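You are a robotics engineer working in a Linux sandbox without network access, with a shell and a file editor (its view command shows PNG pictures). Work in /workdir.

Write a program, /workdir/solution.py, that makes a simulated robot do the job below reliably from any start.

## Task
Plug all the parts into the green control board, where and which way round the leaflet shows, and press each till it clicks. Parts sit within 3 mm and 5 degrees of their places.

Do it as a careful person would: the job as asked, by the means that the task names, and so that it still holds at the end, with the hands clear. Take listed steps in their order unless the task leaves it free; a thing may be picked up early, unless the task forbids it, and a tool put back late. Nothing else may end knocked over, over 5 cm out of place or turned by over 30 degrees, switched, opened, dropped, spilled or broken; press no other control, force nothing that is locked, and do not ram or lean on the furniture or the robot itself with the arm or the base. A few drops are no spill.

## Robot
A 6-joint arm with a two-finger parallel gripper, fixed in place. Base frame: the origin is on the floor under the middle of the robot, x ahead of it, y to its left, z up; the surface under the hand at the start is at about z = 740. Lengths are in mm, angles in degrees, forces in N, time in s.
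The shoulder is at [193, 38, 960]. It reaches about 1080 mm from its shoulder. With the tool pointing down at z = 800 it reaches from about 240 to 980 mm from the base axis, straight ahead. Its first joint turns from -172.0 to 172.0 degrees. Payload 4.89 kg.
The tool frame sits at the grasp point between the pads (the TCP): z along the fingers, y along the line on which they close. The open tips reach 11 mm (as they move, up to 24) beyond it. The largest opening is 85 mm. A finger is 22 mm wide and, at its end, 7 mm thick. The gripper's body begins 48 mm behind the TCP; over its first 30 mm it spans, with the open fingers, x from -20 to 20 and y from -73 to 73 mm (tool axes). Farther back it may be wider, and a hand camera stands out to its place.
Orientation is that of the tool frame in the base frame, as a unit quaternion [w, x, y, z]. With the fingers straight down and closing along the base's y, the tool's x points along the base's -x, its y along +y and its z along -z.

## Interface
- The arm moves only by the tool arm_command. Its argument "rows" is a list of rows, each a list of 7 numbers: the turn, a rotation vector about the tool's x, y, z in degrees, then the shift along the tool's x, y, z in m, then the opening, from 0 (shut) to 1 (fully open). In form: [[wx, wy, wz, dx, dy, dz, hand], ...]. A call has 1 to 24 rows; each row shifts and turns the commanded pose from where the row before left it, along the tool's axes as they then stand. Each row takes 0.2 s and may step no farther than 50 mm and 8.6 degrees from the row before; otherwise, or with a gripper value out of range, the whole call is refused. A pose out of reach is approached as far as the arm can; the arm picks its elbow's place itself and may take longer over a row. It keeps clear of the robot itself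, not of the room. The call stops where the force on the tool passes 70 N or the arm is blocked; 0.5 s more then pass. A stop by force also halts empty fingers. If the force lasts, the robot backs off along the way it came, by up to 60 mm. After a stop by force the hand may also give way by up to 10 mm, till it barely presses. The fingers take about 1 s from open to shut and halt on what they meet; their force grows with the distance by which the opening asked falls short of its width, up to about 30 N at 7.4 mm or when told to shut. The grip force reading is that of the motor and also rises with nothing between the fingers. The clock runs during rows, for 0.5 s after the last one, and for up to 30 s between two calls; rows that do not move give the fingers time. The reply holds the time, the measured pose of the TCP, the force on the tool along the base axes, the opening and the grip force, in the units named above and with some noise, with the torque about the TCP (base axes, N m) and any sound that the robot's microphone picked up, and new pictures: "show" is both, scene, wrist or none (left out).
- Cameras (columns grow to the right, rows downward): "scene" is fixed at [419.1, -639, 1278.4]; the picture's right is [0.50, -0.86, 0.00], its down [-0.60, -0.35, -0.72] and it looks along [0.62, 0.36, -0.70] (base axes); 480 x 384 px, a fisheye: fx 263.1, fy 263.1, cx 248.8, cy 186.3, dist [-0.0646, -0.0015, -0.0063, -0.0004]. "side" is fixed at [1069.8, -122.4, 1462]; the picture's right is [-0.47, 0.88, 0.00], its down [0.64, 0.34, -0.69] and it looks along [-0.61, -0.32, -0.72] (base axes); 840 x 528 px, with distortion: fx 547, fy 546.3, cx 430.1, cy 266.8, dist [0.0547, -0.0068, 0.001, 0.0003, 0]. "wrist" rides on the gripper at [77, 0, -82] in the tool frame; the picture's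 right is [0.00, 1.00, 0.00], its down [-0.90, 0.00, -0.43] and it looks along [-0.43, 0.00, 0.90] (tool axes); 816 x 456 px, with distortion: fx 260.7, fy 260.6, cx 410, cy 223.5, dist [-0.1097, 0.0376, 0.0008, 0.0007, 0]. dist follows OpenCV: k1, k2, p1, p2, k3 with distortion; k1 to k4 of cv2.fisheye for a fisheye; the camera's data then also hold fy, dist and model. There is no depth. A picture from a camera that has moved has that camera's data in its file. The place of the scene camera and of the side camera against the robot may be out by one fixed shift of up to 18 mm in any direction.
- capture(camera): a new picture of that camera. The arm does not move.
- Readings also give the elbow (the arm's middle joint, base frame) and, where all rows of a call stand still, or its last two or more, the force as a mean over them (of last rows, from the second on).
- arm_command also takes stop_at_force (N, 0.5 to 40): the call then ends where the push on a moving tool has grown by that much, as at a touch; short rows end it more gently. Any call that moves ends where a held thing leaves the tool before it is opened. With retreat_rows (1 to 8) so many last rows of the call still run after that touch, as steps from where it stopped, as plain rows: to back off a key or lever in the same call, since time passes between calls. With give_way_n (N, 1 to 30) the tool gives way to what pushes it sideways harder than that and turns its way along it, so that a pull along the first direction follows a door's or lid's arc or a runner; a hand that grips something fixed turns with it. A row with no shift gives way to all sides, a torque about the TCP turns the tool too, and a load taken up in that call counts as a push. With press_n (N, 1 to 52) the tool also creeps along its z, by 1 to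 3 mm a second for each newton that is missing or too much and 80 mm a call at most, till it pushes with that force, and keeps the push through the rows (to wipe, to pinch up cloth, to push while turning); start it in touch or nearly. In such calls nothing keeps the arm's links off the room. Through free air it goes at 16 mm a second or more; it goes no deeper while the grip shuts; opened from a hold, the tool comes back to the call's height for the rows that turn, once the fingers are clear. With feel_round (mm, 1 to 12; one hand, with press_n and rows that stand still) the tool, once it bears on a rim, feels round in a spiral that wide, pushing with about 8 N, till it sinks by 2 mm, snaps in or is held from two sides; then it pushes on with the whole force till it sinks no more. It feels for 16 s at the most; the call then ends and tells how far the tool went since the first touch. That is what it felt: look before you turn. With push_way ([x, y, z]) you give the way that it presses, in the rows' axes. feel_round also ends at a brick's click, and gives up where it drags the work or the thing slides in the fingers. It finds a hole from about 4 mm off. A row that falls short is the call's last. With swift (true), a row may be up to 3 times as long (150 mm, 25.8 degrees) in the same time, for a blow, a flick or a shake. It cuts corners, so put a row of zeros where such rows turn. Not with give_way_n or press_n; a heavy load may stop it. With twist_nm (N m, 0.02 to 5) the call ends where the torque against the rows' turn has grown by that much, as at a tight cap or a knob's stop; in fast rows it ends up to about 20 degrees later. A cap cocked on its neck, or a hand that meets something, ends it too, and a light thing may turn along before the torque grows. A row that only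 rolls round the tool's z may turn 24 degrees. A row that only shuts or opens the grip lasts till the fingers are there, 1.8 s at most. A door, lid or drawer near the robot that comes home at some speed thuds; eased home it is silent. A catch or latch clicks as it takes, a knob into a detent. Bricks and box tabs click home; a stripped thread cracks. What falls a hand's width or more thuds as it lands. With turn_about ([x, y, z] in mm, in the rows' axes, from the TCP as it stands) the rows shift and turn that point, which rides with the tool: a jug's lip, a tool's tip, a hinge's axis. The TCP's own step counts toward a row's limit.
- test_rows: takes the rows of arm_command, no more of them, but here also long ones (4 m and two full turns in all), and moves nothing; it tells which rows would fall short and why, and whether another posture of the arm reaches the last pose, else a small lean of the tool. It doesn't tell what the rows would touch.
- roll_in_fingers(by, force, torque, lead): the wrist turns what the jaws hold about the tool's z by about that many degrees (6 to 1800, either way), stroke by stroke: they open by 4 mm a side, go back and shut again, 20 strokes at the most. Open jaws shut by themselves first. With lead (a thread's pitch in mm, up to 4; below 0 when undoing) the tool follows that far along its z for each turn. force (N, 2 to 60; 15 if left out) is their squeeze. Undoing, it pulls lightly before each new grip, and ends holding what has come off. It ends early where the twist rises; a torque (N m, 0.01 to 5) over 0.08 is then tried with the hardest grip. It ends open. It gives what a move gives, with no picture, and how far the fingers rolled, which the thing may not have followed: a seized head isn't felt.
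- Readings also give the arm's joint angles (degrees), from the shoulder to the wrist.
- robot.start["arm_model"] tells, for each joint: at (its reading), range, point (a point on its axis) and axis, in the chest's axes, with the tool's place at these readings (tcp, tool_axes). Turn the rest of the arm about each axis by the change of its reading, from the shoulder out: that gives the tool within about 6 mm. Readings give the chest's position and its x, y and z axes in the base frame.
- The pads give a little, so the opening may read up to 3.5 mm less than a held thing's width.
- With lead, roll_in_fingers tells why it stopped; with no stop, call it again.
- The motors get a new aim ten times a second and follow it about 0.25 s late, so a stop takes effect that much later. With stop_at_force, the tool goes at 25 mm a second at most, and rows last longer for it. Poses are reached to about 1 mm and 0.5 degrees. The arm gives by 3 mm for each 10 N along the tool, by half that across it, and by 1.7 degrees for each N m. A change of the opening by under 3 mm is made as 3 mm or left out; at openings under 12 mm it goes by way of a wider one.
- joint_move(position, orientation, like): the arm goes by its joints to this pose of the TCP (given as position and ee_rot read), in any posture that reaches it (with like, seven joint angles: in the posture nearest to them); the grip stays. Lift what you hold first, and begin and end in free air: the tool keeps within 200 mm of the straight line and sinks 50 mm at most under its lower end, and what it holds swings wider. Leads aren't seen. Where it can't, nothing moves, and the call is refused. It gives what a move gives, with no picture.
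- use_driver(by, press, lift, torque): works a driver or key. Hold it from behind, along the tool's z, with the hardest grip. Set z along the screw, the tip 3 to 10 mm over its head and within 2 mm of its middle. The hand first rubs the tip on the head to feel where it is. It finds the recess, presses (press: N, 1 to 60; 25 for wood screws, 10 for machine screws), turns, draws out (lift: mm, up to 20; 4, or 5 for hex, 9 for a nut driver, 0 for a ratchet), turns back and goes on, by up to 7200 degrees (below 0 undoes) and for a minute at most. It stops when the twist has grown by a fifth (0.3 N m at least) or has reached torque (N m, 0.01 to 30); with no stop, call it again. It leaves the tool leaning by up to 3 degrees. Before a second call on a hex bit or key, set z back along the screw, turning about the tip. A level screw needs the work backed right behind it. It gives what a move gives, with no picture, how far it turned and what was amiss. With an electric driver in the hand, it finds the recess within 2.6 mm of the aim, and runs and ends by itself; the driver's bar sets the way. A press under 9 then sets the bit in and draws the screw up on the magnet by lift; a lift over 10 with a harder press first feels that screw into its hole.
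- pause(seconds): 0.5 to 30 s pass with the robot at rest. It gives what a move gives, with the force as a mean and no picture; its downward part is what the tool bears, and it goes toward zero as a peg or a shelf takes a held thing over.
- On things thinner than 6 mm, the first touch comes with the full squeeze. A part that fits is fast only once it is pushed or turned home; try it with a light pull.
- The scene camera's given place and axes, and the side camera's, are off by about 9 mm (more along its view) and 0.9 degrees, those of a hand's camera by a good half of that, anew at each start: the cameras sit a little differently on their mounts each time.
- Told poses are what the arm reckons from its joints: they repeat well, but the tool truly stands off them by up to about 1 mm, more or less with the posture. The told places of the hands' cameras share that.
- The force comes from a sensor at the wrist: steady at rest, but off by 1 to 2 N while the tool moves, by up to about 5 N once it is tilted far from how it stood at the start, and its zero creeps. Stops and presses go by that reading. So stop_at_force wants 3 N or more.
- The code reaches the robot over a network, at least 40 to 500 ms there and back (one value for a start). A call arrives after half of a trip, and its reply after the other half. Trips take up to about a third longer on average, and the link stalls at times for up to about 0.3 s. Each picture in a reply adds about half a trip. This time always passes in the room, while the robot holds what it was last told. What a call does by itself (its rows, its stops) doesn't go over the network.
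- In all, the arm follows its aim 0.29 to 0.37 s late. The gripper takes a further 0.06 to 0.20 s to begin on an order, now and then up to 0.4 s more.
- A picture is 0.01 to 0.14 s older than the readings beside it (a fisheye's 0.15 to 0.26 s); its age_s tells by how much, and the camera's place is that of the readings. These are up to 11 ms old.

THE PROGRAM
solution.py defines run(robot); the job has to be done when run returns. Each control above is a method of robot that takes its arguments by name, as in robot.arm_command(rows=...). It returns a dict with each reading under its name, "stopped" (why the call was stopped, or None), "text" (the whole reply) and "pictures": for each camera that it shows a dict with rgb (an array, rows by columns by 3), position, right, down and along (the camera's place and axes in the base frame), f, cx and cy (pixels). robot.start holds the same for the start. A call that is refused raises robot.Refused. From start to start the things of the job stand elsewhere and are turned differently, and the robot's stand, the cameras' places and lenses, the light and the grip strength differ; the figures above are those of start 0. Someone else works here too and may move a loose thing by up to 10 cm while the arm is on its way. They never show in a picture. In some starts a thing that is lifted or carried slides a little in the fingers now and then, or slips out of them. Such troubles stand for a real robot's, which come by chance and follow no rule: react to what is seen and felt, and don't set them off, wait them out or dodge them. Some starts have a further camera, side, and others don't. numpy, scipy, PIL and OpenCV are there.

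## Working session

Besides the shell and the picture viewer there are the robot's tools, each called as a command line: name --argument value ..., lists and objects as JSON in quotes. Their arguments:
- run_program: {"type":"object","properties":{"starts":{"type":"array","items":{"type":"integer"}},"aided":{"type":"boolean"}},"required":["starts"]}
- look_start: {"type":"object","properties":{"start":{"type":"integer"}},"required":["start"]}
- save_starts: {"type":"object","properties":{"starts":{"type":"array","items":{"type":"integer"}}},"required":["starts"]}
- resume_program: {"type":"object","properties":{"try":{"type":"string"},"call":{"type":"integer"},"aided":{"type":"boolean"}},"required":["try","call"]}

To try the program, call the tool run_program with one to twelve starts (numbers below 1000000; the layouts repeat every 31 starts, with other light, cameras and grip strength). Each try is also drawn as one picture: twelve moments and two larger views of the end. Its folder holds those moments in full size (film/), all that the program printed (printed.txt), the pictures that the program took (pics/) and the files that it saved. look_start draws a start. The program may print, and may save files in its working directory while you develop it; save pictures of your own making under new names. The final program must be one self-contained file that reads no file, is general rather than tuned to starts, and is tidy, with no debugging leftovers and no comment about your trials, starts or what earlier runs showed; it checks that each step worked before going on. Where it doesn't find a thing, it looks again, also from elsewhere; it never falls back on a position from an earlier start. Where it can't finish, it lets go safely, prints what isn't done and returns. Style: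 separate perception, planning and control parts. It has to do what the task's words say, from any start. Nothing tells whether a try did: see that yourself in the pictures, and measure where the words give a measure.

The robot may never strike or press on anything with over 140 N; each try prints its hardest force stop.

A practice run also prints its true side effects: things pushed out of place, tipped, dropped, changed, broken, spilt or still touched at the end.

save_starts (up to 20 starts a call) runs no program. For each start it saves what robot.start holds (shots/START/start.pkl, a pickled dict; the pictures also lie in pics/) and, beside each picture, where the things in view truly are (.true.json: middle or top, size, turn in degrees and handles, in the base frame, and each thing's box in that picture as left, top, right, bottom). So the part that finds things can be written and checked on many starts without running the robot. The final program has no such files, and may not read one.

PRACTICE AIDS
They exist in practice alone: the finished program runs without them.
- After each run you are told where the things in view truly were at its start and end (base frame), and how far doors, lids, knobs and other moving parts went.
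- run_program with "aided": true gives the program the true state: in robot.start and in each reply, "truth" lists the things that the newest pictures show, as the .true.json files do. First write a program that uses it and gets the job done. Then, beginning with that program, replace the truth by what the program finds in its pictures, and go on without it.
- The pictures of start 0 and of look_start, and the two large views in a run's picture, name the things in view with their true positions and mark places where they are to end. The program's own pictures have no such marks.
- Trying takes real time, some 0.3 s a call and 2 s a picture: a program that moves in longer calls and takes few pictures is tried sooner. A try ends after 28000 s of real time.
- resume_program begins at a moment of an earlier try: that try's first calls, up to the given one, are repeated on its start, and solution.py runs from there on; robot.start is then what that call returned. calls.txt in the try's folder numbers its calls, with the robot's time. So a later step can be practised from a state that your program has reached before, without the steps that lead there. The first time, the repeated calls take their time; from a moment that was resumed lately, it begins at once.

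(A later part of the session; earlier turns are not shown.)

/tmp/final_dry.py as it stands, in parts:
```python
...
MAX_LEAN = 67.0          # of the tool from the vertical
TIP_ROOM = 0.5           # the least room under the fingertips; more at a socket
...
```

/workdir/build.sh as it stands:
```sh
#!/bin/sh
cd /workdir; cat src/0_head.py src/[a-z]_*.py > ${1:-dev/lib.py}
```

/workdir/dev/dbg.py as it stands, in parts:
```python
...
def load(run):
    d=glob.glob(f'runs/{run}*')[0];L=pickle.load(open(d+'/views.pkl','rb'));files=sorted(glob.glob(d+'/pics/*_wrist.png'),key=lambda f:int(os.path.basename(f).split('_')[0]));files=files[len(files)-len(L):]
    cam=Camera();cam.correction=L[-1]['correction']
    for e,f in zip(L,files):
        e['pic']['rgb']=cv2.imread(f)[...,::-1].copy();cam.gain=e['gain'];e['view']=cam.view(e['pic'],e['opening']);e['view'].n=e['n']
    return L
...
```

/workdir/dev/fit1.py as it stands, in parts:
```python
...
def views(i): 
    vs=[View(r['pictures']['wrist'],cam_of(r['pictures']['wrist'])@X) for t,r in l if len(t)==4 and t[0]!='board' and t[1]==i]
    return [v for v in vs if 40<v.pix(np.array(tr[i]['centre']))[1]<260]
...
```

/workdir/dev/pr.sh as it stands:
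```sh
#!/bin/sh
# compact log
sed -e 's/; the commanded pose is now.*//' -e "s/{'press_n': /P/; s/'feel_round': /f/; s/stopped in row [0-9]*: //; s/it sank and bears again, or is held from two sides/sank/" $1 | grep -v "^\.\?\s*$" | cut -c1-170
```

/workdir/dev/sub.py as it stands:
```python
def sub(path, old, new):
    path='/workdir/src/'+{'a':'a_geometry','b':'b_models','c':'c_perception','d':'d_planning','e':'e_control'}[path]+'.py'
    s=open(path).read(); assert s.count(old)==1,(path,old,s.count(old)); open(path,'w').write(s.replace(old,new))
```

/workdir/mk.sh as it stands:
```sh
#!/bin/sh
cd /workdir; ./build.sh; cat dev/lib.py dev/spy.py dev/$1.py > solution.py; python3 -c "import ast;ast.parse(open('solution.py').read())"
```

```bash
cd /workdir && python3 - <<'EOF'
import sys
sys.path.insert(0,'/workdir/dev')
from sub import sub
sub('d', """MAX_LEAN = 67.0          # of the tool from the vertical
""", """MAX_LEAN = 67.0          # of the tool from the vertical
MAX_SOCKET_LEAN = 57.0   # while it presses a part home
""")
sub('d', """        index = np.flatnonzero((lean < MAX_LEAN) & (tips > TIP_ROOM))
""", """        upright = lean < (MAX_SOCKET_LEAN if role == "socket" else MAX_LEAN)
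        index = np.flatnonzero(upright & (tips > TIP_ROOM))
""")
sub('e', """            if "blocked" in str(stopped) and not clicked:
""", """            if not clicked and any(sign in str(stopped) for sign in ("blocked", "its limit")):
""")
EOF
./build.sh; python3 dev/final.py /tmp/final_dry.py; grep -h "as was asked" -r runs/0*/printed.txt | head -2 | cut -c1-400; (python3 dev/t7.py $(seq 0 15) > /tmp/t7a.txt 2>&1 &) ; timeout 560 python3 dev/t7.py $(seq 16 30) > /tmp/t7b.txt 2>&1; sleep 40; cat /tmp/t7a.txt /tmp/t7b.txt | wc -l;  cat /tmp/t7a.txt /tmp/t7b.txt | grep -c -E 'FAIL|!R'; cat /tmp/t7a.txt /tmp/t7b.txt | grep -o -E '\[(bench|pocket)\]' | wc -l
```

```text
lines 2719 over 100: 0 over 110: 0
unused def run
31
0
81
```

```bash
cd /workdir && grep -rh -o "stopped in row.*" runs/00*/printed.txt runs/01*/printed.txt | sed 's/row [0-9]*/row N/; s/[0-9.]\+/#/g' | cut -c1-200 | sort | uniq -c | sort -rn | head -20
```

```text
     91 stopped in row N: it sank and bears again, or is held from two sides; the commanded pose is now the 
     10 stopped in row N: the held thing left the tool; the commanded pose is now the measured onegrep: runs/00*/printed.txt: No such file or directory
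```

```bash
cd /workdir && python3 - <<'EOF'
import sys
sys.path.insert(0,'/workdir/dev')
from sub import sub
sub('e', """            if not clicked and any(sign in str(stopped) for sign in ("blocked", "its limit")):
""", """            if not clicked and ("blocked" in str(stopped) or "passed its limit" in str(stopped)):
""")
EOF
python3 dev/final.py /tmp/final_dry.py; ./mk.sh m_all
```

```text
lines 2719 over 100: 0 over 110: 0
unused def run
```

run_program --starts '[70,71,72,73,74,75,76,77,78,79]'

```text
start 70: the program ran to its end; ended at 1395 s after 655 calls; force stops 0; side effects: none; picture: runs/029_start70/film.png
truly, at the start (base frame, mm): carrier board middle [778.0, -482.0, 759.0], turned 176.0 degrees; processor module middle [726.0, -302.0, 749.0], turned 177.0 degrees; motor driver middle [572.0, -345.0, 751.0], turned -47.0 degrees; motor driver middle [590.0, -301.0, 751.0], turned -23.0 degrees; radio module middle [933.0, -401.0, 749.0], turned -75.0 degrees; relay middle [605.0, -517.0, 748.0], turned 170.0 degrees; relay middle [512.0, -545.0, 748.0], turned -113.0 degrees; terminal block middle [509.0, -361.0, 746.0], turned 68.0 degrees; terminal block middle [955.0, -293.0, 746.0], turned -120.0 degrees; blade fuse middle [579.0, -402.0, 743.0], turned -167.0 degrees; display module middle [897.0, -334.0, 749.0], turned 173.0 degrees; buzzer middle [717.0, -626.0, 749.0], turned 115.0 degrees; distance sensor middle [825.0, -277.0, 747.0], turned -133.0 degrees; speed knob middle [498.0, -476.0, 748.0], turned 95.0 degrees; yellow plug middle [280.0, -326.0, 766.0], turned 0.0 degrees; yellow plug middle [280.0, -366.0, 766.0], turned 0.0 degrees
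truly, at the end (base frame, mm): carrier board middle [827.0, -530.0, 759.0], turned 175.0 degrees; processor module middle [841.0, -531.0, 767.0], turned 175.0 degrees; motor driver middle [749.0, -523.0, 768.0], turned 175.0 degrees; motor driver middle [787.0, -526.0, 768.0], turned 175.0 degrees; radio module middle [900.0, -537.0, 771.0], turned 175.0 degrees; relay middle [744.0, -571.0, 769.0], turned 175.0 degrees; relay middle [780.0, -574.0, 769.0], turned -6.0 degrees; terminal block middle [898.0, -585.0, 768.0], turned -5.0 degrees; terminal block middle [858.0, -581.0, 768.0], turned -6.0 degrees; blade fuse middle [819.0, -578.0, 767.0], turned -5.0 degrees; display module middle [859.0, -489.0, 767.0], turned 175.0 degrees; buzzer middle [908.0, -491.0, 766.0], turned 79.0 degrees; distance sensor middle [761.0, -478.0, 772.0], turned 175.0 degrees; speed knob middle [809.0, -482.0, 774.0], turned 154.0 degrees; parts holder middle [740.0, -356.0, 748.0], turned -180.0 degrees; control board leaflet middle [713.0, -776.0, 873.0], turned 174.0 degrees
                                                                                                                                                                                                                                                                                                                                                                                                                                                                                                                                                                                                                                                                                                                                                                                                                                                                                                                                                                                                                                                                                                                                                                                                                                                                                                                                                                  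                                                                                                                                                                                                                                                                                                                                                                                                                                                                                                                                                                                                                                                                                                                                                                                                                                                                                                                                                                                                                                                                                                                                                                                                      
mem MB 454
cpu 183
DONE 13

start 71: the program ran to its end; ended at 1047 s after 477 calls; force stops 0; side effects: none; picture: runs/029_start71/film.png
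truly, at the start (base frame, mm): carrier board middle [638.0, -498.0, 759.0], turned 177.0 degrees; processor module middle [792.0, -539.0, 749.0], turned -90.0 degrees; motor driver middle [414.0, -528.0, 751.0], turned -115.0 degrees; motor driver middle [434.0, -403.0, 751.0], turned 0.0 degrees; radio module middle [718.0, -295.0, 749.0], turned 152.0 degrees; relay middle [471.0, -583.0, 748.0], turned 41.0 degrees; relay middle [467.0, -510.0, 748.0], turned -77.0 degrees; terminal block middle [425.0, -330.0, 746.0], turned -4.0 degrees; terminal block middle [649.0, -294.0, 746.0], turned 115.0 degrees; blade fuse middle [773.0, -264.0, 743.0], turned -85.0 degrees; display module middle [811.0, -316.0, 749.0], turned 123.0 degrees; buzzer middle [826.0, -434.0, 749.0], turned -157.0 degrees; distance sensor middle [423.0, -262.0, 747.0], turned -164.0 degrees; speed knob middle [408.0, -571.0, 748.0], turned -106.0 degrees; yellow lead middle [283.0, -346.0, 748.0]; parts holder middle [640.0, -356.0, 748.0], turned -180.0 degrees
truly, at the end (base frame, mm): carrier board middle [638.0, -498.0, 759.0], turned 177.0 degrees; processor module middle [653.0, -498.0, 767.0], turned 177.0 degrees; motor driver middle [598.0, -496.0, 768.0], turned 177.0 degrees; motor driver middle [560.0, -494.0, 768.0], turned 177.0 degrees; radio module middle [712.0, -501.0, 771.0], turned 178.0 degrees; relay middle [558.0, -542.0, 769.0], turned -2.0 degrees; relay middle [594.0, -544.0, 769.0], turned -3.0 degrees; terminal block middle [712.0, -549.0, 768.0], turned -2.0 degrees; terminal block middle [672.0, -547.0, 768.0], turned -3.0 degrees; blade fuse middle [633.0, -545.0, 767.0], turned -2.0 degrees; display module middle [668.0, -455.0, 767.0], turned 177.0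 degrees; buzzer middle [718.0, -456.0, 766.0], turned 156.0 degrees; distance sensor middle [570.0, -449.0, 772.0], turned 177.0 degrees; speed knob middle [618.0, -451.0, 774.0], turned -42.0 degrees; control board leaflet middle [607.0, -773.0, 873.0], turned -172.0 degrees; parts holder middle [640.0, -356.0, 748.0], turned -180.0 degrees
                                                                                                                                                                                                                                                                                                                                                                                                                                                                                                                                                                                                                                                                                                                                                                                                                                                                                                                                                                                                                                                                                                                                                                                                                                                                                                                                                                                                                                                                                                                                                                                                                                                                                                                                                                                                                                                                                                                                                                                                                                                                                                                                       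                                                                                                                                                                                                                                                                                                                                                                                                                                 
mem MB 441
cpu 144
DONE 13

start 72: the program ran to its end; ended at 1297 s after 571 calls; force stops 0; side effects: none; picture: runs/029_start72/film.png
truly, at the start (base frame, mm): carrier board middle [464.0, 673.0, 759.0], turned -106.0 degrees; processor module middle [465.0, 850.0, 749.0], turned -170.0 degrees; motor driver middle [468.0, 457.0, 751.0], turned 76.0 degrees; motor driver middle [420.0, 449.0, 751.0], turned 150.0 degrees; radio module middle [367.0, 842.0, 749.0], turned -166.0 degrees; relay middle [294.0, 450.0, 748.0], turned -21.0 degrees; relay middle [274.0, 493.0, 748.0], turned 2.0 degrees; terminal block middle [218.0, 783.0, 746.0], turned 171.0 degrees; terminal block middle [546.0, 846.0, 746.0], turned -151.0 degrees; blade fuse middle [297.0, 580.0, 748.0], turned 134.0 degrees; display module middle [298.0, 880.0, 749.0], turned -3.0 degrees; buzzer middle [246.0, 867.0, 749.0], turned 141.0 degrees; distance sensor middle [235.0, 611.0, 747.0], turned 108.0 degrees; speed knob middle [556.0, 516.0, 748.0], turned 93.0 degrees
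truly, at the end (base frame, mm): carrier board middle [464.0, 673.0, 759.0], turned -106.0 degrees; processor module middle [468.0, 687.0, 767.0], turned -106.0 degrees; motor driver middle [442.0, 598.0, 768.0], turned -107.0 degrees; motor driver middle [453.0, 635.0, 768.0], turned -108.0 degrees; radio module middle [485.0, 744.0, 771.0], turned -106.0 degrees; relay middle [488.0, 585.0, 769.0], turned 73.0 degrees; relay middle [498.0, 619.0, 769.0], turned 74.0 degrees; terminal block middle [520.0, 694.0, 768.0], turned -107.0 degrees; terminal block middle [532.0, 732.0, 768.0], turned 74.0 degrees; blade fuse middle [509.0, 657.0, 767.0], turned 74.0 degrees; display module middle [430.0, 712.0, 767.0], turned -107.0 degrees; buzzer middle [442.0, 761.0, 766.0], turned 53.0 degrees; distance sensor middle [401.0, 619.0, 772.0], turned -108.0 degrees; speed knob middle [414.0, 665.0, 774.0], turned 134.0 degrees; parts holder middle [307.0, 689.0, 748.0], turned -96.0 degrees; control board leaflet middle [711.0, 693.0, 873.0], turned -85.0 degrees
                                                                                                                                                                                                                                                                                                                                                                                                                                                                                                                                                                                                                                                                                                                                                                                                                                                                                                                                                                                                                                                                                                                                                                                                                                                                                                                                                                           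                                                                                                                                                                                                                                                                                                                                                                                                                                                                                                                                                                                                                                                                                                                                                                                                                                                                                                                                                                                                                                                                                                                                                                                             
mem MB 477
cpu 192
DONE 13

start 73: the program ran to its end; ended at 2025 s after 866 calls; force stops 0; side effects: none; picture: runs/029_start73/film.png
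truly, at the start (base frame, mm): carrier board middle [740.0, -570.0, 759.0], turned 176.0 degrees; processor module middle [802.0, -327.0, 749.0], turned -39.0 degrees; motor driver middle [546.0, -367.0, 751.0], turned -105.0 degrees; motor driver middle [566.0, -582.0, 751.0], turned -166.0 degrees; radio module middle [913.0, -454.0, 749.0], turned -77.0 degrees; relay middle [583.0, -499.0, 748.0], turned -107.0 degrees; relay middle [519.0, -319.0, 748.0], turned -35.0 degrees; terminal block middle [704.0, -388.0, 751.0], turned 50.0 degrees; terminal block middle [489.0, -433.0, 746.0], turned -128.0 degrees; blade fuse middle [589.0, -627.0, 743.0], turned -8.0 degrees; display module middle [935.0, -386.0, 749.0], turned -125.0 degrees; buzzer middle [870.0, -326.0, 749.0], turned 137.0 degrees; distance sensor middle [497.0, -523.0, 747.0], turned -132.0 degrees; speed knob middle [769.0, -452.0, 748.0], turned 87.0 degrees
truly, at the end (base frame, mm): carrier board middle [739.0, -569.0, 759.0], turned 176.0 degrees; processor module middle [754.0, -570.0, 767.0], turned 176.0 degrees; motor driver middle [662.0, -564.0, 768.0], turned 176.0 degrees; motor driver middle [700.0, -566.0, 768.0], turned 176.0 degrees; radio module middle [813.0, -575.0, 771.0], turned 176.0 degrees; relay middle [694.0, -614.0, 769.0], turned -4.0 degrees; relay middle [658.0, -612.0, 769.0], turned -4.0 degrees; terminal block middle [812.0, -623.0, 768.0], turned 177.0 degrees; terminal block middle [772.0, -620.0, 768.0], turned -4.0 degrees; blade fuse middle [733.0, -617.0, 767.0], turned -4.0 degrees; display module middle [770.0, -527.0, 767.0], turned 176.0 degrees; buzzer middle [820.0, -529.0, 766.0], turned 99.0 degrees; distance sensor middle [673.0, -519.0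, 772.0], turned 176.0 degrees; speed knob middle [721.0, -522.0, 774.0], turned 164.0 degrees; parts holder middle [748.0, -401.0, 748.0], turned -178.0 degrees; control board leaflet middle [676.0, -816.0, 873.0], turned -178.0 degrees
                                                                                                                                                                                                                                                                                                                                                                                                                                                                                                                                                                                                                                                                                                                                                                                                                                                                                                                                                                                                                                                                                                                                                                                                                                                                                                                                                                                                                                                                                                                                                                                                                                                                                                                                                                                                                                                                                                                                                                                                                                                                                                                                                                                                                                                  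                                                                                                                                                                                                                                                                                                                      
mem MB 569
cpu 299
DONE 13

start 74: the program ran to its end; ended at 978 s after 493 calls; force stops 0; side effects: none; picture: runs/029_start74/film.png
truly, at the start (base frame, mm): carrier board middle [627.0, -482.0, 759.0], turned -178.0 degrees; processor module middle [826.0, -278.0, 749.0], turned 170.0 degrees; motor driver middle [490.0, -353.0, 751.0], turned 65.0 degrees; motor driver middle [411.0, -457.0, 751.0], turned -87.0 degrees; radio module middle [410.0, -581.0, 749.0], turned -24.0 degrees; relay middle [767.0, -283.0, 748.0], turned 93.0 degrees; relay middle [523.0, -603.0, 748.0], turned 115.0 degrees; terminal block middle [824.0, -451.0, 746.0], turned -101.0 degrees; terminal block middle [643.0, -604.0, 746.0], turned -100.0 degrees; blade fuse middle [472.0, -456.0, 743.0], turned -36.0 degrees; display module middle [821.0, -360.0, 749.0], turned -46.0 degrees; buzzer middle [508.0, -278.0, 749.0], turned -30.0 degrees; distance sensor middle [697.0, -285.0, 747.0], turned -87.0 degrees; speed knob middle [394.0, -417.0, 748.0], turned -18.0 degrees; blue lead middle [282.0, -426.0, 748.0]; black lead middle [283.0, -506.0, 748.0]
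truly, at the end (base frame, mm): carrier board middle [626.0, -481.0, 759.0], turned -178.0 degrees; processor module middle [640.0, -481.0, 767.0], turned -178.0 degrees; motor driver middle [586.0, -483.0, 768.0], turned -178.0 degrees; motor driver middle [548.0, -484.0, 768.0], turned -178.0 degrees; radio module middle [699.0, -479.0, 771.0], turned -178.0 degrees; relay middle [549.0, -532.0, 769.0], turned -178.0 degrees; relay middle [585.0, -531.0, 769.0], turned 2.0 degrees; terminal block middle [703.0, -527.0, 768.0], turned 1.0 degrees; terminal block middle [663.0, -528.0, 768.0], turned 1.0 degrees; blade fuse middle [624.0, -529.0, 767.0], turned 2.0 degrees; display module middle [652.0, -436.0, 767.0], turned -178.0 degrees; buzzer middle [702.0, -433.0, 766.0], turned -70.0 degrees; distance sensor middle [554.0, -438.0, 772.0], turned -179.0 degrees; speed knob middle [602.0, -436.0, 774.0], turned 47.0 degrees; control board leaflet middle [553.0, -766.0, 873.0], turned 174.0 degrees; parts holder middle [640.0, -356.0, 748.0], turned -180.0 degrees
                                                                                                                                                                                                                                                                                                                                                                                                                                                                                                                                                                                                                                                                                                                                                                                                                                                                                                                                                                                                                                                                                                                                                                                                                                                                                                                                                              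                                                                                                                                                                                                                                                                                                                                                                                                                                                                                                                                                                                                                                                                                                                                                                                                                                                                                                                                                                                                                                                                                                                                                                                                          
mem MB 452
cpu 144
DONE 13

start 75: the program ran to its end; ended at 1028 s after 475 calls; force stops 0; side effects: none; picture: runs/029_start75/film.png
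truly, at the start (base frame, mm): carrier board middle [459.0, 665.0, 759.0], turned -79.0 degrees; processor module middle [244.0, 842.0, 749.0], turned -37.0 degrees; motor driver middle [533.0, 433.0, 751.0], turned -153.0 degrees; motor driver middle [282.0, 442.0, 751.0], turned -131.0 degrees; radio module middle [233.0, 701.0, 749.0], turned -117.0 degrees; relay middle [407.0, 499.0, 748.0], turned -68.0 degrees; relay middle [269.0, 786.0, 748.0], turned -95.0 degrees; terminal block middle [236.0, 608.0, 746.0], turned 3.0 degrees; terminal block middle [236.0, 505.0, 746.0], turned 52.0 degrees; blade fuse middle [471.0, 445.0, 743.0], turned 113.0 degrees; display module middle [332.0, 830.0, 749.0], turned -99.0 degrees; buzzer middle [453.0, 848.0, 749.0], turned 156.0 degrees; distance sensor middle [536.0, 490.0, 747.0], turned -104.0 degrees; speed knob middle [341.0, 462.0, 748.0], turned 19.0 degrees; parts holder middle [306.0, 640.0, 748.0], turned -90.0 degrees; yellow lead middle [296.0, 283.0, 748.0]
truly, at the end (base frame, mm): carrier board middle [459.0, 665.0, 759.0], turned -79.0 degrees; processor module middle [456.0, 679.0, 767.0], turned -79.0 degrees; motor driver middle [473.0, 588.0, 768.0], turned -79.0 degrees; motor driver middle [466.0, 625.0, 768.0], turned -79.0 degrees; radio module middle [445.0, 737.0, 771.0], turned -79.0 degrees; relay middle [514.0, 632.0, 769.0], turned 101.0 degrees; relay middle [521.0, 597.0, 769.0], turned 100.0 degrees; terminal block middle [492.0, 748.0, 768.0], turned 101.0 degrees; terminal block middle [500.0, 709.0, 768.0], turned 101.0 degrees; blade fuse middle [507.0, 671.0, 767.0], turned 101.0 degrees; display module middle [411.0, 684.0, 767.0], turned -79.0 degrees; buzzer middle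 [400.0, 733.0, 766.0], turned 95.0 degrees; distance sensor middle [427.0, 588.0, 772.0], turned -79.0 degrees; speed knob middle [418.0, 635.0, 774.0], turned 84.0 degrees; control board leaflet middle [719.0, 591.0, 873.0], turned -85.0 degrees; parts holder middle [306.0, 640.0, 748.0], turned -90.0 degrees
                                                                                                                                                                                                                                                                                                                                                                                                                                                                                                                                                                                                                                                                                                                                                                                                                                                                                                                                                                                                                                                                                                                                                                                                                                                                                                                                                                                                                                                                                                                                                                                                                                                                                                                                                                                                                                                                                                                                                                                                                                                                                                                                                                       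                                                                                                                                                                                                                                                                                                                                                                                                 
mem MB 440
cpu 136
DONE 13

start 76: the program ran to its end; ended at 1191 s after 573 calls; force stops 0; side effects: none; picture: runs/029_start76/film.png
truly, at the start (base frame, mm): carrier board middle [690.0, -596.0, 759.0], turned -180.0 degrees; processor module middle [888.0, -450.0, 749.0], turned -62.0 degrees; motor driver middle [438.0, -486.0, 751.0], turned -134.0 degrees; motor driver middle [530.0, -561.0, 751.0], turned 85.0 degrees; radio module middle [881.0, -388.0, 749.0], turned -46.0 degrees; relay middle [409.0, -369.0, 748.0], turned 122.0 degrees; relay middle [509.0, -640.0, 748.0], turned -20.0 degrees; terminal block middle [697.0, -720.0, 746.0], turned 32.0 degrees; terminal block middle [690.0, -398.0, 746.0], turned -177.0 degrees; blade fuse middle [495.0, -407.0, 743.0], turned -124.0 degrees; display module middle [886.0, -612.0, 749.0], turned -11.0 degrees; buzzer middle [899.0, -539.0, 749.0], turned 77.0 degrees; distance sensor middle [541.0, -470.0, 747.0], turned 118.0 degrees; speed knob middle [549.0, -689.0, 748.0], turned 47.0 degrees
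truly, at the end (base frame, mm): carrier board middle [689.0, -595.0, 759.0], turned -180.0 degrees; processor module middle [704.0, -595.0, 767.0], turned 180.0 degrees; motor driver middle [611.0, -595.0, 768.0], turned -180.0 degrees; motor driver middle [649.0, -595.0, 768.0], turned -180.0 degrees; radio module middle [763.0, -595.0, 771.0], turned -180.0 degrees; relay middle [647.0, -643.0, 769.0], turned 0.0 degrees; relay middle [611.0, -643.0, 769.0], turned 0.0 degrees; terminal block middle [765.0, -643.0, 768.0], turned 0.0 degrees; terminal block middle [725.0, -643.0, 768.0], turned -1.0 degrees; blade fuse middle [686.0, -643.0, 767.0], turned 0.0 degrees; display module middle [717.0, -551.0, 767.0], turned -180.0 degrees; buzzer middle [767.0, -549.0, 766.0], turned 20.0 degrees; distance sensor middle [619.0, -550.0, 772.0], turned -180.0 degrees; speed knob middle [667.0, -549.0, 774.0], turned 178.0 degrees; parts holder middle [690.0, -456.0, 748.0], turned -180.0 degrees; control board leaflet middle [658.0, -855.0, 873.0], turned 178.0 degrees
                                                                                                                                                                                                                                                                                                                                                                                                                                                                                                                                                                                                                                                                                                                                                                                                                                                                                                                                                                                                                                                                                                                                                                                                                                                                                                                                                                 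                                                                                                                                                                                                                                                                                                                                                                                                                                                                                                                                                                                                                                                                                                                                                                                                                                                                                                                                                                                                                                                                                                                                                                                                       
mem MB 471
cpu 175
DONE 13

start 77: the program ran to its end; ended at 1141 s after 524 calls; force stops 0; side effects: none; picture: runs/029_start77/film.png
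truly, at the start (base frame, mm): carrier board middle [760.0, -482.0, 759.0], turned 180.0 degrees; processor module middle [916.0, -413.0, 749.0], turned 78.0 degrees; motor driver middle [505.0, -488.0, 751.0], turned -102.0 degrees; motor driver middle [712.0, -293.0, 751.0], turned -145.0 degrees; radio module middle [900.0, -322.0, 749.0], turned 76.0 degrees; relay middle [766.0, -631.0, 748.0], turned 14.0 degrees; relay middle [601.0, -565.0, 748.0], turned 92.0 degrees; terminal block middle [630.0, -621.0, 746.0], turned 140.0 degrees; terminal block middle [688.0, -606.0, 746.0], turned 100.0 degrees; blade fuse middle [561.0, -356.0, 743.0], turned 41.0 degrees; display module middle [780.0, -289.0, 749.0], turned 138.0 degrees; buzzer middle [951.0, -323.0, 749.0], turned -4.0 degrees; distance sensor middle [499.0, -345.0, 747.0], turned -65.0 degrees; speed knob middle [511.0, -428.0, 748.0], turned 73.0 degrees; yellow lead middle [383.0, -346.0, 748.0]; yellow plug middle [280.0, -326.0, 766.0], turned 0.0 degrees
truly, at the end (base frame, mm): carrier board middle [759.0, -482.0, 759.0], turned 180.0 degrees; processor module middle [774.0, -482.0, 767.0], turned 180.0 degrees; motor driver middle [681.0, -482.0, 768.0], turned 180.0 degrees; motor driver middle [719.0, -482.0, 768.0], turned -180.0 degrees; radio module middle [833.0, -482.0, 771.0], turned -180.0 degrees; relay middle [717.0, -530.0, 769.0], turned 0.0 degrees; relay middle [681.0, -530.0, 769.0], turned 0.0 degrees; terminal block middle [795.0, -530.0, 768.0], turned 0.0 degrees; terminal block middle [835.0, -530.0, 768.0], turned 0.0 degrees; blade fuse middle [756.0, -530.0, 767.0], turned 0.0 degrees; display module middle [788.0, -438.0, 767.0], turned -180.0 degrees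; buzzer middle [838.0, -436.0, 766.0], turned 23.0 degrees; distance sensor middle [690.0, -436.0, 772.0], turned -180.0 degrees; speed knob middle [738.0, -436.0, 774.0], turned 127.0 degrees; parts holder middle [740.0, -356.0, 748.0], turned -180.0 degrees; control board leaflet middle [724.0, -769.0, 873.0], turned -179.0 degrees
                                                                                                                                                                                                                                                                                                                                                                                                                                                                                                                                                                                                                                                                                                                                                                                                                                                                                                                                                                                                                                                                                                                                                                                                                                                                                                                                                                                                                                                                                                                                                                                                                                                                                                                                                                                                                                                                                                                                                                                                                                                                                                                                               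                                                                                                                                                                                                                                                                                                                                                                                                                         
mem MB 450
cpu 172
DONE 13

start 78: the program ran to its end; ended at 1242 s after 545 calls; force stops 0; side effects: none; picture: runs/029_start78/film.png
truly, at the start (base frame, mm): carrier board middle [690.0, -496.0, 759.0], turned -180.0 degrees; processor module middle [853.0, -561.0, 749.0], turned -3.0 degrees; motor driver middle [518.0, -520.0, 751.0], turned 115.0 degrees; motor driver middle [543.0, -586.0, 751.0], turned -166.0 degrees; radio module middle [736.0, -294.0, 749.0], turned -20.0 degrees; relay middle [496.0, -324.0, 748.0], turned -44.0 degrees; relay middle [478.0, -473.0, 748.0], turned 63.0 degrees; terminal block middle [877.0, -383.0, 746.0], turned -58.0 degrees; terminal block middle [881.0, -502.0, 746.0], turned -151.0 degrees; blade fuse middle [849.0, -428.0, 743.0], turned -64.0 degrees; display module middle [886.0, -320.0, 749.0], turned -121.0 degrees; buzzer middle [797.0, -272.0, 749.0], turned -20.0 degrees; distance sensor middle [617.0, -286.0, 747.0], turned 8.0 degrees; speed knob middle [521.0, -458.0, 748.0], turned 22.0 degrees; blue lead middle [332.0, -426.0, 748.0]; yellow lead middle [333.0, -346.0, 748.0]
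truly, at the end (base frame, mm): carrier board middle [689.0, -495.0, 759.0], turned -180.0 degrees; processor module middle [704.0, -495.0, 767.0], turned 180.0 degrees; motor driver middle [611.0, -495.0, 768.0], turned -180.0 degrees; motor driver middle [649.0, -495.0, 768.0], turned 179.0 degrees; radio module middle [763.0, -495.0, 771.0], turned 180.0 degrees; relay middle [647.0, -543.0, 769.0], turned 0.0 degrees; relay middle [611.0, -543.0, 769.0], turned 0.0 degrees; terminal block middle [765.0, -543.0, 768.0], turned 0.0 degrees; terminal block middle [725.0, -543.0, 768.0], turned 0.0 degrees; blade fuse middle [686.0, -543.0, 767.0], turned 0.0 degrees; display module middle [717.0, -451.0, 767.0], turned 180.0 degrees; buzzer middle [767.0, -449.0, 766.0], turned -75.0 degrees; distance sensor middle [619.0, -450.0, 772.0], turned -180.0 degrees; speed knob middle [667.0, -449.0, 774.0], turned 67.0 degrees; control board leaflet middle [626.0, -741.0, 873.0], turned -175.0 degrees; parts holder middle [690.0, -356.0, 748.0], turned 180.0 degrees
                                                                                                                                                                                                                                                                                                                                                                                                                                                                                                                                                                                                                                                                                                                                                                                                                                                                                                                                                                                                                                                                                                                                                                                                                                                                                                                                                                     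                                                                                                                                                                                                                                                                                                                                                                                                                                                                                                                                                                                                                                                                                                                                                                                                                                                                                                                                                                                                                                                                                                                                                                                                   
mem MB 423
cpu 151
DONE 13

start 79: the program ran to its end; ended at 1157 s after 529 calls; force stops 0; side effects: none; picture: runs/029_start79/film.png
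truly, at the start (base frame, mm): carrier board middle [540.0, -593.0, 759.0], turned -177.0 degrees; processor module middle [747.0, -628.0, 749.0], turned 52.0 degrees; motor driver middle [428.0, -403.0, 751.0], turned -82.0 degrees; motor driver middle [340.0, -450.0, 751.0], turned -1.0 degrees; radio module middle [744.0, -418.0, 749.0], turned 57.0 degrees; relay middle [532.0, -376.0, 748.0], turned 100.0 degrees; relay middle [379.0, -496.0, 748.0], turned -68.0 degrees; terminal block middle [815.0, -591.0, 746.0], turned 0.0 degrees; terminal block middle [765.0, -487.0, 746.0], turned -108.0 degrees; blade fuse middle [670.0, -392.0, 743.0], turned -99.0 degrees; display module middle [618.0, -381.0, 749.0], turned 33.0 degrees; buzzer middle [430.0, -480.0, 749.0], turned -134.0 degrees; distance sensor middle [380.0, -400.0, 747.0], turned -93.0 degrees; speed knob middle [351.0, -553.0, 748.0], turned -155.0 degrees; parts holder middle [590.0, -456.0, 748.0], turned -180.0 degrees; yellow lead middle [233.0, -446.0, 748.0]
truly, at the end (base frame, mm): carrier board middle [540.0, -593.0, 759.0], turned -177.0 degrees; processor module middle [555.0, -592.0, 767.0], turned -177.0 degrees; motor driver middle [462.0, -597.0, 768.0], turned -177.0 degrees; motor driver middle [500.0, -595.0, 768.0], turned -177.0 degrees; radio module middle [614.0, -590.0, 771.0], turned -177.0 degrees; relay middle [465.0, -645.0, 769.0], turned 2.0 degrees; relay middle [501.0, -643.0, 769.0], turned 2.0 degrees; terminal block middle [619.0, -637.0, 768.0], turned 2.0 degrees; terminal block middle [579.0, -639.0, 768.0], turned 2.0 degrees; blade fuse middle [540.0, -641.0, 767.0], turned 2.0 degrees; display module middle [566.0, -548.0, 767.0], turned -177.0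 degrees; buzzer middle [616.0, -543.0, 766.0], turned -156.0 degrees; distance sensor middle [468.0, -551.0, 772.0], turned -178.0 degrees; speed knob middle [516.0, -548.0, 774.0], turned -80.0 degrees; control board leaflet middle [572.0, -812.0, 873.0], turned -180.0 degrees; parts holder middle [590.0, -456.0, 748.0], turned -180.0 degrees
                                                                                                                                                                                                                                                                                                                                                                                                                                                                                                                                                                                                                                                                                                                                                                                                                                                                                                                                                                                                                                                                                                                                                                                                                                                                                                                                                                                                                                                                                                                                                                                                                                                                                                                                                                                                                                                                                                                                                                                                                                                                                                                                     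                                                                                                                                                                                                                                                                                                                                                                                                                                   
mem MB 475
cpu 161
DONE 13
```

```bash
cd /workdir && cat > dev/tr2.sh <<'EOF'
#!/bin/sh
for d in /workdir/runs/$1_start*; do echo "#### $(basename $d)"; /workdir/dev/pr.sh $d/printed.txt | grep -E "^[a-zA-Z]|refind|drag|fingertips|blocked|limit|pressed .* False" | grep -v -E "^(mem|cpu|DONE|All the)" | cut -c1-150; done
EOF
chmod +x dev/tr2.sh; dev/tr2.sh 029; dev/pr.sh runs/029_start70/printed.txt | grep -B12 -A8 -m1 refind | cut -c1-200
```

```text
#### 029_start70
While looking round: the board's print can't be read
relay: the part has slipped out of the fingers
  v74 pressed terminal block False part in seat frame [ 0.14  0.07  0.05 -0.28 -2.48 -4.81]
terminal block: the part isn't where it was seen
  v127 refind [ 0.05 -0.04 -0.03  0.  ] 10
#### 029_start71
radio module: the part isn't where it was seen
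  v87 refind [-0.03  0.29  0.5   0.  ] 10
#### 029_start72
radio module: the part has slipped out of the fingers
  v54 pressed relay False part in seat frame [ 0.12 -0.23 -0.04  0.49 -0.61 -0.92]
relay: the part isn't where it was seen
  v58 fingertips False 0.41
terminal block: the fingers closed to 0.0 mm, not 20.6
  v75 refind [ 0.19 -0.27  0.3   0.  ] 12
  v111 refind [-0.01 -0.86 -0.35  0.  ] 9
#### 029_start73
motor driver: the part has slipped out of the fingers
terminal block: the part has slipped out of the fingers
terminal block: the part isn't where it was seen
blade fuse: the part has slipped out of the fingers
  v248 refind [0.04 0.27 0.35 0.  ] 8
#### 029_start74
  v87 refind [ 0.05 -0.07  0.18  0.  ] 10
#### 029_start75
  v91 refind [-0.01  0.12  0.32  0.  ] 9
#### 029_start76
blade fuse: the part isn't where it was seen
  v113 refind [-0.07 -0.5   0.23  0.  ] 12
#### 029_start77
  v98 refind [ 0.02 -0.1  -0.04  0.  ] 12
#### 029_start78
motor driver: the part isn't where it was seen
  v40 pressed motor driver False part in seat frame [ 0.46  1.35  0.75  0.   -0.43  4.56]
distance sensor: the part has slipped out of the fingers
  v107 refind [ 0.03 -0.21 -0.19  0.  ] 10
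#### 029_start79
  v102 refind [ 0.   -0.3  -0.11  0.  ] 10
== speed knob call 613 t 1311.8 loose 1 cpu 175
  v123 study speed knob [ev 1546 c 0.83 o 0.83 q 0.69 s 2443] up [0. 0. 1.] moved 0.30 0.90
  v123 plan speed knob socket [19.22] [0.61] [0.3] lean 0.00 then 0.00 tips 1.83
  v124 confirm [0.   0.   0.   0.04 0.19 0.  ] [ev 1565 c 0.78 o 0.86 q 0.67 s 2373]
  v124 touch 1.83 -0.13
  v124 grip 18.80 19.22 [0.6, 0.8, 0.0] [ 0.28  0.23 -0.34 -0.26  0.22 -0.3 ]
  v126 in hand 0.00 [-0.92  0.   -1.59] 0.42563394 down [-0.  0.  1.]
  v126 board [-0.03 -0.1  -0.08  0.  ] 8
  v126 enter [-0.62 -0.08  7.4 ]
   #639 t1364.4 P10.0} heard=None went=None F=[1.2, 2.7, 9.6] w=18.8 :: None
   #640 t1366.7 P20.0} heard=snap went=None F=[1.3, 1.9, 19.8] w=18.8 :: None
  v126 pressed speed knob True part in seat frame [ 0.23  0.24  0.16 -0.84  0.2  -1.59]
  v127 refind [ 0.05 -0.04 -0.03  0.  ] 10
  v130 inspect processor module [ev 2646 c 0.66 o 0.64 q 0.42 s 2218]
  v130 inspect motor driver [ev 742 c 0.63 o 0.66 q 0.41 s 469]
  v130 inspect motor driver [ev 464 c 0.59 o 0.47 q 0.28 s 273]
  v130 inspect radio module [ev 1195 c 0.63 o 0.54 q 0.34 s 748]
  v130 inspect relay [ev 2020 c 0.72 o 0.82 q 0.59 s 2076]
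  v130 inspect relay [ev 1786 c 0.72 o 0.77 q 0.56 s 1548]
  v130 inspect terminal block [ev 657 c 0.63 o 0.64 q 0.40 s 519]
  v130 inspect terminal block [ev 664 c 0.64 o 0.71 q 0.46 s 630]
```

```bash
cd /workdir && dev/pr.sh runs/029_start70/printed.txt | head -22 | cut -c1-200; python3 - <<'EOF'
import pickle,numpy as np
L=pickle.load(open('/workdir/runs/029_start70/views.pkl','rb'))
for i,e in enumerate(L[:22]): print(i,e['time'],e['who'][-3:],np.round(e['board'][:3,3],1),np.round(e['pic']['position']))
EOF
echo; dev/pr.sh runs/029_start72/printed.txt | awk '/v5[1-9] /,/v60 /' | head -30| cut -c1-200
```

```text
While looking round: the board's print can't be read
  v17 calibrated 65 [ 0.09  0.26  0.25  1.93 -0.55 -0.54] [ 826.67 -530.7   758.34]
  v17 found display module [ 896.85 -334.74  749.64] [ev 2136 c 0.75 o 0.67 q 0.51 s 2144]
  v17 found buzzer [ 929.57 -408.54  749.7 ] [ev 622 c 0.65 o 0.39 q 0.25 s 465]
  v17 found buzzer [ 717.13 -627.09  748.79] [ev 989 c 0.78 o 0.67 q 0.52 s 1222]
  v18 found relay [ 512.28 -545.42  747.94] [ev 1597 c 0.69 o 0.81 q 0.56 s 1609]
  v18 found relay [ 604.54 -518.02  747.94] [ev 1685 c 0.69 o 0.76 q 0.52 s 1528]
  v20 found terminal block [ 954.98 -293.85  746.79] [ev 1176 c 0.55 o 0.51 q 0.28 s 665]
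  v20 found distance sensor [ 824.09 -276.96  747.27] [ev 2617 c 0.67 o 0.69 q 0.46 s 2064]
  v21 found speed knob [ 498.12 -476.54  748.82] [ev 1294 c 0.66 o 0.77 q 0.51 s 1631]
  v21 found motor driver [ 589.52 -301.24  750.84] [ev 434 c 0.66 o 0.66 q 0.43 s 323]
  v21 found blade fuse [ 579.21 -402.09  742.69] [ev 724 c 0.58 o 0.85 q 0.49 s 662]
  v22 found terminal block [ 508.4  -361.83  746.79] [ev 1381 c 0.58 o 0.61 q 0.35 s 1025]
  v22 found motor driver [ 571.43 -345.06  750.84] [ev 377 c 0.64 o 0.57 q 0.36 s 265]
  v23 found processor module [ 725.72 -302.96  749.49] [ev 3451 c 0.74 o 0.68 q 0.51 s 3306]
  v24 found radio module [ 932.82 -401.87  749.24] [ev 758 c 0.73 o 0.69 q 0.51 s 732]
== processor module call 55 t 181.7 loose 13 cpu 55
  v26 study processor module [ev 3408 c 0.69 o 0.79 q 0.54 s 3521] up [ 0. -0.  1.] moved 0.11 0.00
  v26 plan processor module socket [19.68] [0.63] [0.32] lean 10.00 then 10.00 tips 9.15
  v27 confirm [-0.   -0.   -0.12 -0.52 -0.14  0.  ] [ev 2417 c 0.65 o 0.68 q 0.44 s 2099]
  v27 touch 9.15 None
  v27 grip 20.00 19.68 [0.6, 0.2, 0.2] [ 0.22 -0.22 -0.08  0.06 -0.27  0.28]
0 7.2 ['survey', 'find_workplace', 'look_at'] [ 782.8 -486.3  758. ] [ 699. -487. 1149.]
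1 13.6 ['survey', 'find_workplace', 'look_at'] [ 782.8 -483.3  758. ] [ 701. -342. 1124.]
2 19.0 ['do_job', 'survey', 'look_at'] [ 779.8 -486.1  758. ] [ 747. -467.  934.]
3 24.2 ['do_job', 'survey', 'look_at'] [ 776.4 -483.1  757.6] [ 777. -556.  922.]
4 28.9 ['do_job', 'survey', 'look_at'] [ 778.  -482.9  758.8] [ 830. -391.  904.]
5 37.7 ['do_job', 'survey', 'look_at'] [ 777.9 -482.9  758.8] [ 686. -429.  904.]
6 43.0 ['do_job', 'survey', 'look_at'] [ 777.9 -482.9  758.8] [ 681. -538.  859.]
7 48.2 ['do_job', 'survey', 'look_at'] [ 777.9 -482.9  758.8] [ 839. -482.  896.]
8 57.2 ['do_job', 'survey', 'look_at'] [ 777.9 -482.9  758.8] [ 778. -353.  833.]
9 65.0 ['survey', 'find_workplace', 'look_at'] [ 782.8 -486.3  758. ] [ 710. -444. 1149.]
10 70.6 ['survey', 'find_workplace', 'look_at'] [ 827.8 -531.3  758. ] [ 687. -612. 1124.]
11 75.5 ['do_job', 'survey', 'look_at'] [ 828.2 -531.3  758. ] [ 828. -530.  938.]
12 80.2 ['do_job', 'survey', 'look_at'] [ 826.7 -528.3  758. ] [ 774. -436.  903.]
13 87.0 ['do_job', 'survey', 'look_at'] [ 826.7 -530.6  758.4] [ 734. -583.  904.]
14 92.2 ['do_job', 'survey', 'look_at'] [ 826.3 -530.7  759.1] [ 863. -467.  923.]
15 99.1 ['do_job', 'survey', 'look_at'] [ 826.6 -530.7  758.4] [ 730. -474.  858.]
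16 104.0 ['do_job', 'survey', 'look_at'] [ 826.6 -530.7  758.4] [ 826. -400.  834.]
17 112.8 ['do_job', 'survey', 'look_at'] [ 826.7 -530.7  758.3] [ 826. -592.  896.]
18 133.7 ['survey', 'search', 'look_at'] [ 826.7 -530.7  758.3] [ 527. -518.  922.]
19 139.9 ['survey', 'search', 'look_at'] [ 826.7 -530.7  758.3] [ 677. -534.  944.]
20 145.1 ['survey', 'search', 'look_at'] [ 826.7 -530.7  758.3] [ 913. -281.  934.]
21 153.8 ['survey', 'search', 'look_at'] [ 826.7 -530.7  758.3] [ 420. -478.  922.]

  v51 study relay [ev 1627 c 0.71 o 0.75 q 0.53 s 1542] up [-0.  1.  0.] moved 1.59 0.00
  v51 plan relay socket [18.8] [1.26] [1.33] lean 40.00 then 50.00 tips 0.60
  v52 confirm [-0.   -0.2   0.   -0.16  0.   -2.16] [ev 1253 c 0.57 o 0.88 q 0.50 s 1138]
  v52 touch 0.60 1.85
  v52 grip 19.10 18.80 [1.2, -0.2, 0.7] [ 0.06  0.03  0.12 -0.48  0.18  0.26]
  v54 in hand 0.00 [0. 0. 0.] 0.5768145 down [-0.77  0.    0.64]
  v54 board [0.03 0.05 0.09 0.  ] 6
   #240 t582.5 P20.0} heard=None went=None F=[-4.3, -5.6, 18.5] w=18.7 :: None
   #241 t584.6 P32.0} heard=None went=None F=[-3.6, -6.6, 32.2] w=18.7 :: None
  v54 pressed relay False part in seat frame [ 0.12 -0.23 -0.04  0.49 -0.61 -0.92]
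   #243 t588.3 {'stop_at_force': 4.0} heard=snap went=None F=[-0.6, 0.1, -1.6] w=18.7 :: the force on the tool changed by as much as was asked; the commanded pose now lie
  v55 confirm [-0.28 -9.33 -0.67  0.13  0.14  4.82] [ev 1448 c 0.75 o 0.81 q 0.60 s 1523]
relay: the part isn't where it was seen
  v57 study relay [ev 1938 c 0.76 o 0.82 q 0.63 s 2107] up [-0.08 -0.02  1.  ] moved 1.97 0.00
  v58 confirm [-0.06  0.    0.26  0.03  0.06 -0.1 ] [ev 1973 c 0.77 o 0.70 q 0.54 s 1901]
   #258 t623.0 P20.0} heard=None went=None F=[-4.5, -4.2, 21.9] w=0.0 :: None
   #259 t625.1 P32.0} heard=None went=None F=[-6.1, -5.7, 31.8] w=0.0 :: None
  v58 fingertips False 0.41
== terminal block call 261 t 629.3 loose 7 cpu 106
  v60 study terminal block [ev 1455 c 0.61 o 0.70 q 0.43 s 1227] up [-0.    1.   -0.01] moved 1.31 0.00
```

```bash
cd /workdir && dev/pr.sh runs/029_start73/printed.txt | grep -v -E "confirm|touch|grip|in hand|enter|#|inspect| board " | cut -c1-170 | awk '/terminal block: the part has slipped/,/== display/' | head -90
```

```text
terminal block: the part has slipped out of the fingers
  v190 found terminal block [ 590.43 -423.67  749.67] [ev 971 c 0.73 o 0.91 q 0.66 s 1102]
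  v192 study terminal block [ev 1031 c 0.67 o 0.69 q 0.46 s 867] up [ 0. -0. -1.] moved 0.33 0.00
  v192 plan terminal block bench [12.8] [0.9] [1.66] lean 30.00 then 60.00 tips 0.60
  v195 set down bench -0.07
  v197 study terminal block [ev 995 c 0.66 o 0.62 q 0.41 s 723] up [1. 0. 0.] moved 0.38 0.00
  v198 study terminal block [ev 1028 c 0.64 o 0.61 q 0.39 s 695] up [1. 0. 0.] moved 0.42 0.00
  v199 study terminal block [ev 1173 c 0.60 o 0.51 q 0.31 s 650] up [1. 0. 0.] moved 0.22 0.00
  v199 plan terminal block socket [12.79] [0.88] [0.94] lean 65.00 then 25.00 tips 1.39
terminal block: the part isn't where it was seen
  v202 study terminal block [ev 1462 c 0.67 o 0.72 q 0.48 s 1649] up [-0.    1.   -0.01] moved 0.22 0.00
  v202 plan terminal block socket [20.6] [1.3] [1.47] lean 40.55 then 50.00 tips 0.60
  v205 pressed terminal block True part in seat frame [-0.08 -0.15  0.11 -0.22  0.06 -0.94]
== terminal block call 624 t 1539.7 loose 6 cpu 252
  v207 study terminal block [ev 822 c 0.65 o 0.78 q 0.50 s 687] up [1. 0. 0.] moved 0.33 0.00
  v207 plan terminal block socket [12.79] [0.88] [0.94] lean 65.00 then 25.00 tips 1.39
  v210 pressed terminal block True part in seat frame [ 0.4  -0.06 -0.06 -0.43  0.45 -0.04]
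== blade fuse call 655 t 1597.3 loose 5 cpu 254
  v212 study blade fuse [ev 1041 c 0.71 o 0.75 q 0.54 s 1108] up [0. 1. 0.] moved 0.16 0.00
  v212 plan blade fuse bench [18.8] [1.18] [0.63] lean 0.00 then 0.00 tips 0.60
blade fuse: the part has slipped out of the fingers
  v215 found blade fuse [ 607.   -500.13  742.14] [ev 1101 c 0.75 o 0.75 q 0.56 s 1355]
  v217 study blade fuse [ev 1061 c 0.76 o 0.82 q 0.62 s 1432] up [-0.  1.  0.] moved 1.17 0.00
  v217 plan blade fuse socket [18.79] [5.19] [3.12] lean 45.00 then 45.00 tips 0.60
  v220 pressed blade fuse True part in seat frame [ 0.02  0.1  -0.16  0.09  0.45 -0.64]
== display module call 706 t 1697.6 loose 4 cpu 263
```

```bash
cd /workdir && dev/pr.sh runs/029_start73/printed.txt | grep -v -E "confirm|touch|grip|in hand|enter|#|inspect" | cut -c1-170 | awk '/== processor/,/terminal block: the part has slipped/' | head -110
```

```text
== processor module call 38 t 139.0 loose 13 cpu 48
  v20 study processor module [ev 3133 c 0.67 o 0.58 q 0.39 s 2289] up [ 0. -0.  1.] moved 0.64 0.00
  v21 study processor module [ev 3135 c 0.66 o 0.61 q 0.40 s 2396] up [0. 0. 1.] moved 0.50 0.00
  v22 study processor module [ev 3121 c 0.67 o 0.61 q 0.41 s 2396] up [0. 0. 1.] moved 0.50 0.00
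  v22 plan processor module socket [19.7] [0.52] [0.28] lean 5.00 then 5.00 tips 8.82
  v25 board [ 0.01 -0.19  0.48  0.  ] 6
  v25 pressed processor module True part in seat frame [ 0.19 -0.01 -0.16  0.55 -0.55 -0.3 ]
== motor driver call 69 t 219.0 loose 12 cpu 63
  v27 study motor driver [ev 500 c 0.70 o 0.65 q 0.46 s 440] up [-0. -0.  1.] moved 0.81 0.00
  v27 plan motor driver socket [17.8] [0.5] [0.26] lean 0.00 then 0.00 tips 7.54
  v30 board [-0.02  0.39 -1.1   0.  ] 5
  v30 pressed motor driver True part in seat frame [ 0.33  0.61 -0.7   0.78 -0.01 -0.16]
== motor driver call 100 t 286.3 loose 11 cpu 71
  v32 study motor driver [ev 485 c 0.76 o 0.61 q 0.46 s 438] up [ 0. -0.  1.] moved 0.97 0.00
  v32 plan motor driver socket [17.8] [0.5] [0.26] lean 0.00 then 0.00 tips 7.54
motor driver: the part has slipped out of the fingers
  v35 board [-0.3   0.46 -0.31  0.  ] 8
  v67 study motor driver [ev 267 c 0.41 o 0.19 q 0.08 s 72] up [-0.03 -0.9  -0.44] moved 23.80 0.00
  v68 study motor driver [ev 742 c 0.57 o 0.51 q 0.29 s 474] up [ 1.   -0.   -0.07] moved 21.89 0.00
  v69 study motor driver [ev 747 c 0.55 o 0.52 q 0.28 s 461] up [ 1.    0.01 -0.08] moved 21.85 0.00
  v70 board [ 0.08 -0.18  0.2   0.  ] 4
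  v102 study motor driver [ev -47 c 0.43 o 0.17 q 0.07 s 48] up [ 0.17 -0.87 -0.47] moved 29.79 0.00
  v104 study radio module [ev 1870 c 0.83 o 0.65 q 0.54 s 1612] up [0. 1. 0.] moved 0.81 0.00
  v106 study speed knob [ev 1347 c 0.74 o 0.68 q 0.51 s 1700] up [-0.  0.  1.] moved 0.42 0.90
  v108 study relay [ev 1706 c 0.73 o 0.74 q 0.54 s 1695] up [-0.  1.  0.] moved 0.49 0.00
  v110 study distance sensor [ev 4124 c 0.80 o 0.80 q 0.64 s 4328] up [ 0.  1. -0.] moved 0.62 0.00
  v112 study blade fuse [ev 1014 c 0.73 o 0.74 q 0.54 s 1168] up [0. 1. 0.] moved 0.61 0.00
  v114 study terminal block [ev 1460 c 0.65 o 0.76 q 0.50 s 1492] up [-0.02  1.    0.03] moved 0.45 0.00
  v116 study relay [ev 1689 c 0.74 o 0.70 q 0.51 s 1581] up [0. 1. 0.] moved 0.57 0.00
  v118 study buzzer [ev 1073 c 0.82 o 0.72 q 0.58 s 1523] up [-0. -0.  1.] moved 13.91 0.89
  v120 study terminal block [ev 1474 c 0.67 o 0.73 q 0.49 s 1709] up [-0.    1.   -0.01] moved 0.34 0.00
  v122 study display module [ev 3818 c 0.88 o 0.81 q 0.71 s 4651] up [-0.  0.  1.] moved 0.49 0.00
  v123 board [-0.15  0.01 -0.09  0.  ] 3
  v155 study motor driver [ev 290 c 0.39 o 0.42 q 0.16 s 92] up [-0.06  0.98 -0.19] moved 32.21 0.00
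  v156 study motor driver [ev 670 c 0.63 o 0.52 q 0.33 s 492] up [ 1.   -0.01 -0.08] moved 22.16 0.00
  v157 study motor driver [ev 695 c 0.59 o 0.51 q 0.30 s 459] up [ 1.    0.   -0.07] moved 21.74 0.00
  v157 plan motor driver socket [17.77] [1.94] [1.07] lean 59.82 then 35.00 tips 28.23
  v160 board [ 0.21  0.46 -0.05  0.  ] 5
  v160 pressed motor driver True part in seat frame [ 0.28 -0.01  0.12  0.8  -0.05 -0.39]
== radio module call 403 t 1066.9 loose 10 cpu 189
  v162 study radio module [ev 2267 c 0.84 o 0.67 q 0.56 s 2052] up [-0.  1.  0.] moved 0.16 0.00
  v162 plan radio module bench [29.7] [1.56] [2.39] lean 25.00 then 65.00 tips 0.60
  v165 set down bench 2.74
  v167 study radio module [ev 1489 c 0.74 o 0.67 q 0.50 s 1397] up [-0.02 -0.03  1.  ] moved 2.32 0.00
  v167 plan radio module socket [17.8] [0.5] [0.27] lean 11.25 then 10.00 tips 8.62
  v170 board [-0.07 -0.48  0.24  0.  ] 6
  v170 pressed radio module True part in seat frame [-0.11  0.1   0.09 -0.48  0.06 -0.26]
== relay call 455 t 1174.8 loose 9 cpu 203
  v172 study relay [ev 1809 c 0.79 o 0.74 q 0.58 s 1844] up [-0.  1.  0.] moved 0.27 0.00
  v172 plan relay socket [18.8] [1.26] [1.33] lean 40.00 then 50.00 tips 0.60
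  v175 board [-0.16  0.38  0.11  0.  ] 4
  v175 pressed relay True part in seat frame [ 0.16 -0.17  0.02 -0.23  0.36 -0.95]
== relay call 486 t 1238.1 loose 8 cpu 211
  v177 study relay [ev 1516 c 0.72 o 0.76 q 0.55 s 1139] up [0. 1. 0.] moved 0.16 0.00
  v177 plan relay socket [18.8] [0.94] [0.73] lean 55.00 then 35.00 tips 0.60
  v180 board [ 0.21 -0.51 -0.21  0.  ] 5
  v180 pressed relay True part in seat frame [-0.07 -0.34  0.33  0.3   1.86 -1.08]
== terminal block call 521 t 1308.2 loose 7 cpu 213
  v182 study terminal block [ev 1572 c 0.68 o 0.83 q 0.57 s 1980] up [-0.  1. -0.] moved 0.90 0.00
  v182 plan terminal block bench [20.6] [0.46] [0.41] lean 0.30 then 0.55 tips 9.68
  v185 set down bench 0.22
  v187 study terminal block [ev 1535 c 0.68 o 0.74 q 0.51 s 1588] up [-0.    1.   -0.01] moved 0.24 0.00
  v187 plan terminal block socket [20.59] [1.42] [1.04] lean 60.55 then 30.00 tips 0.60
terminal block: the part has slipped out of the fingers
```

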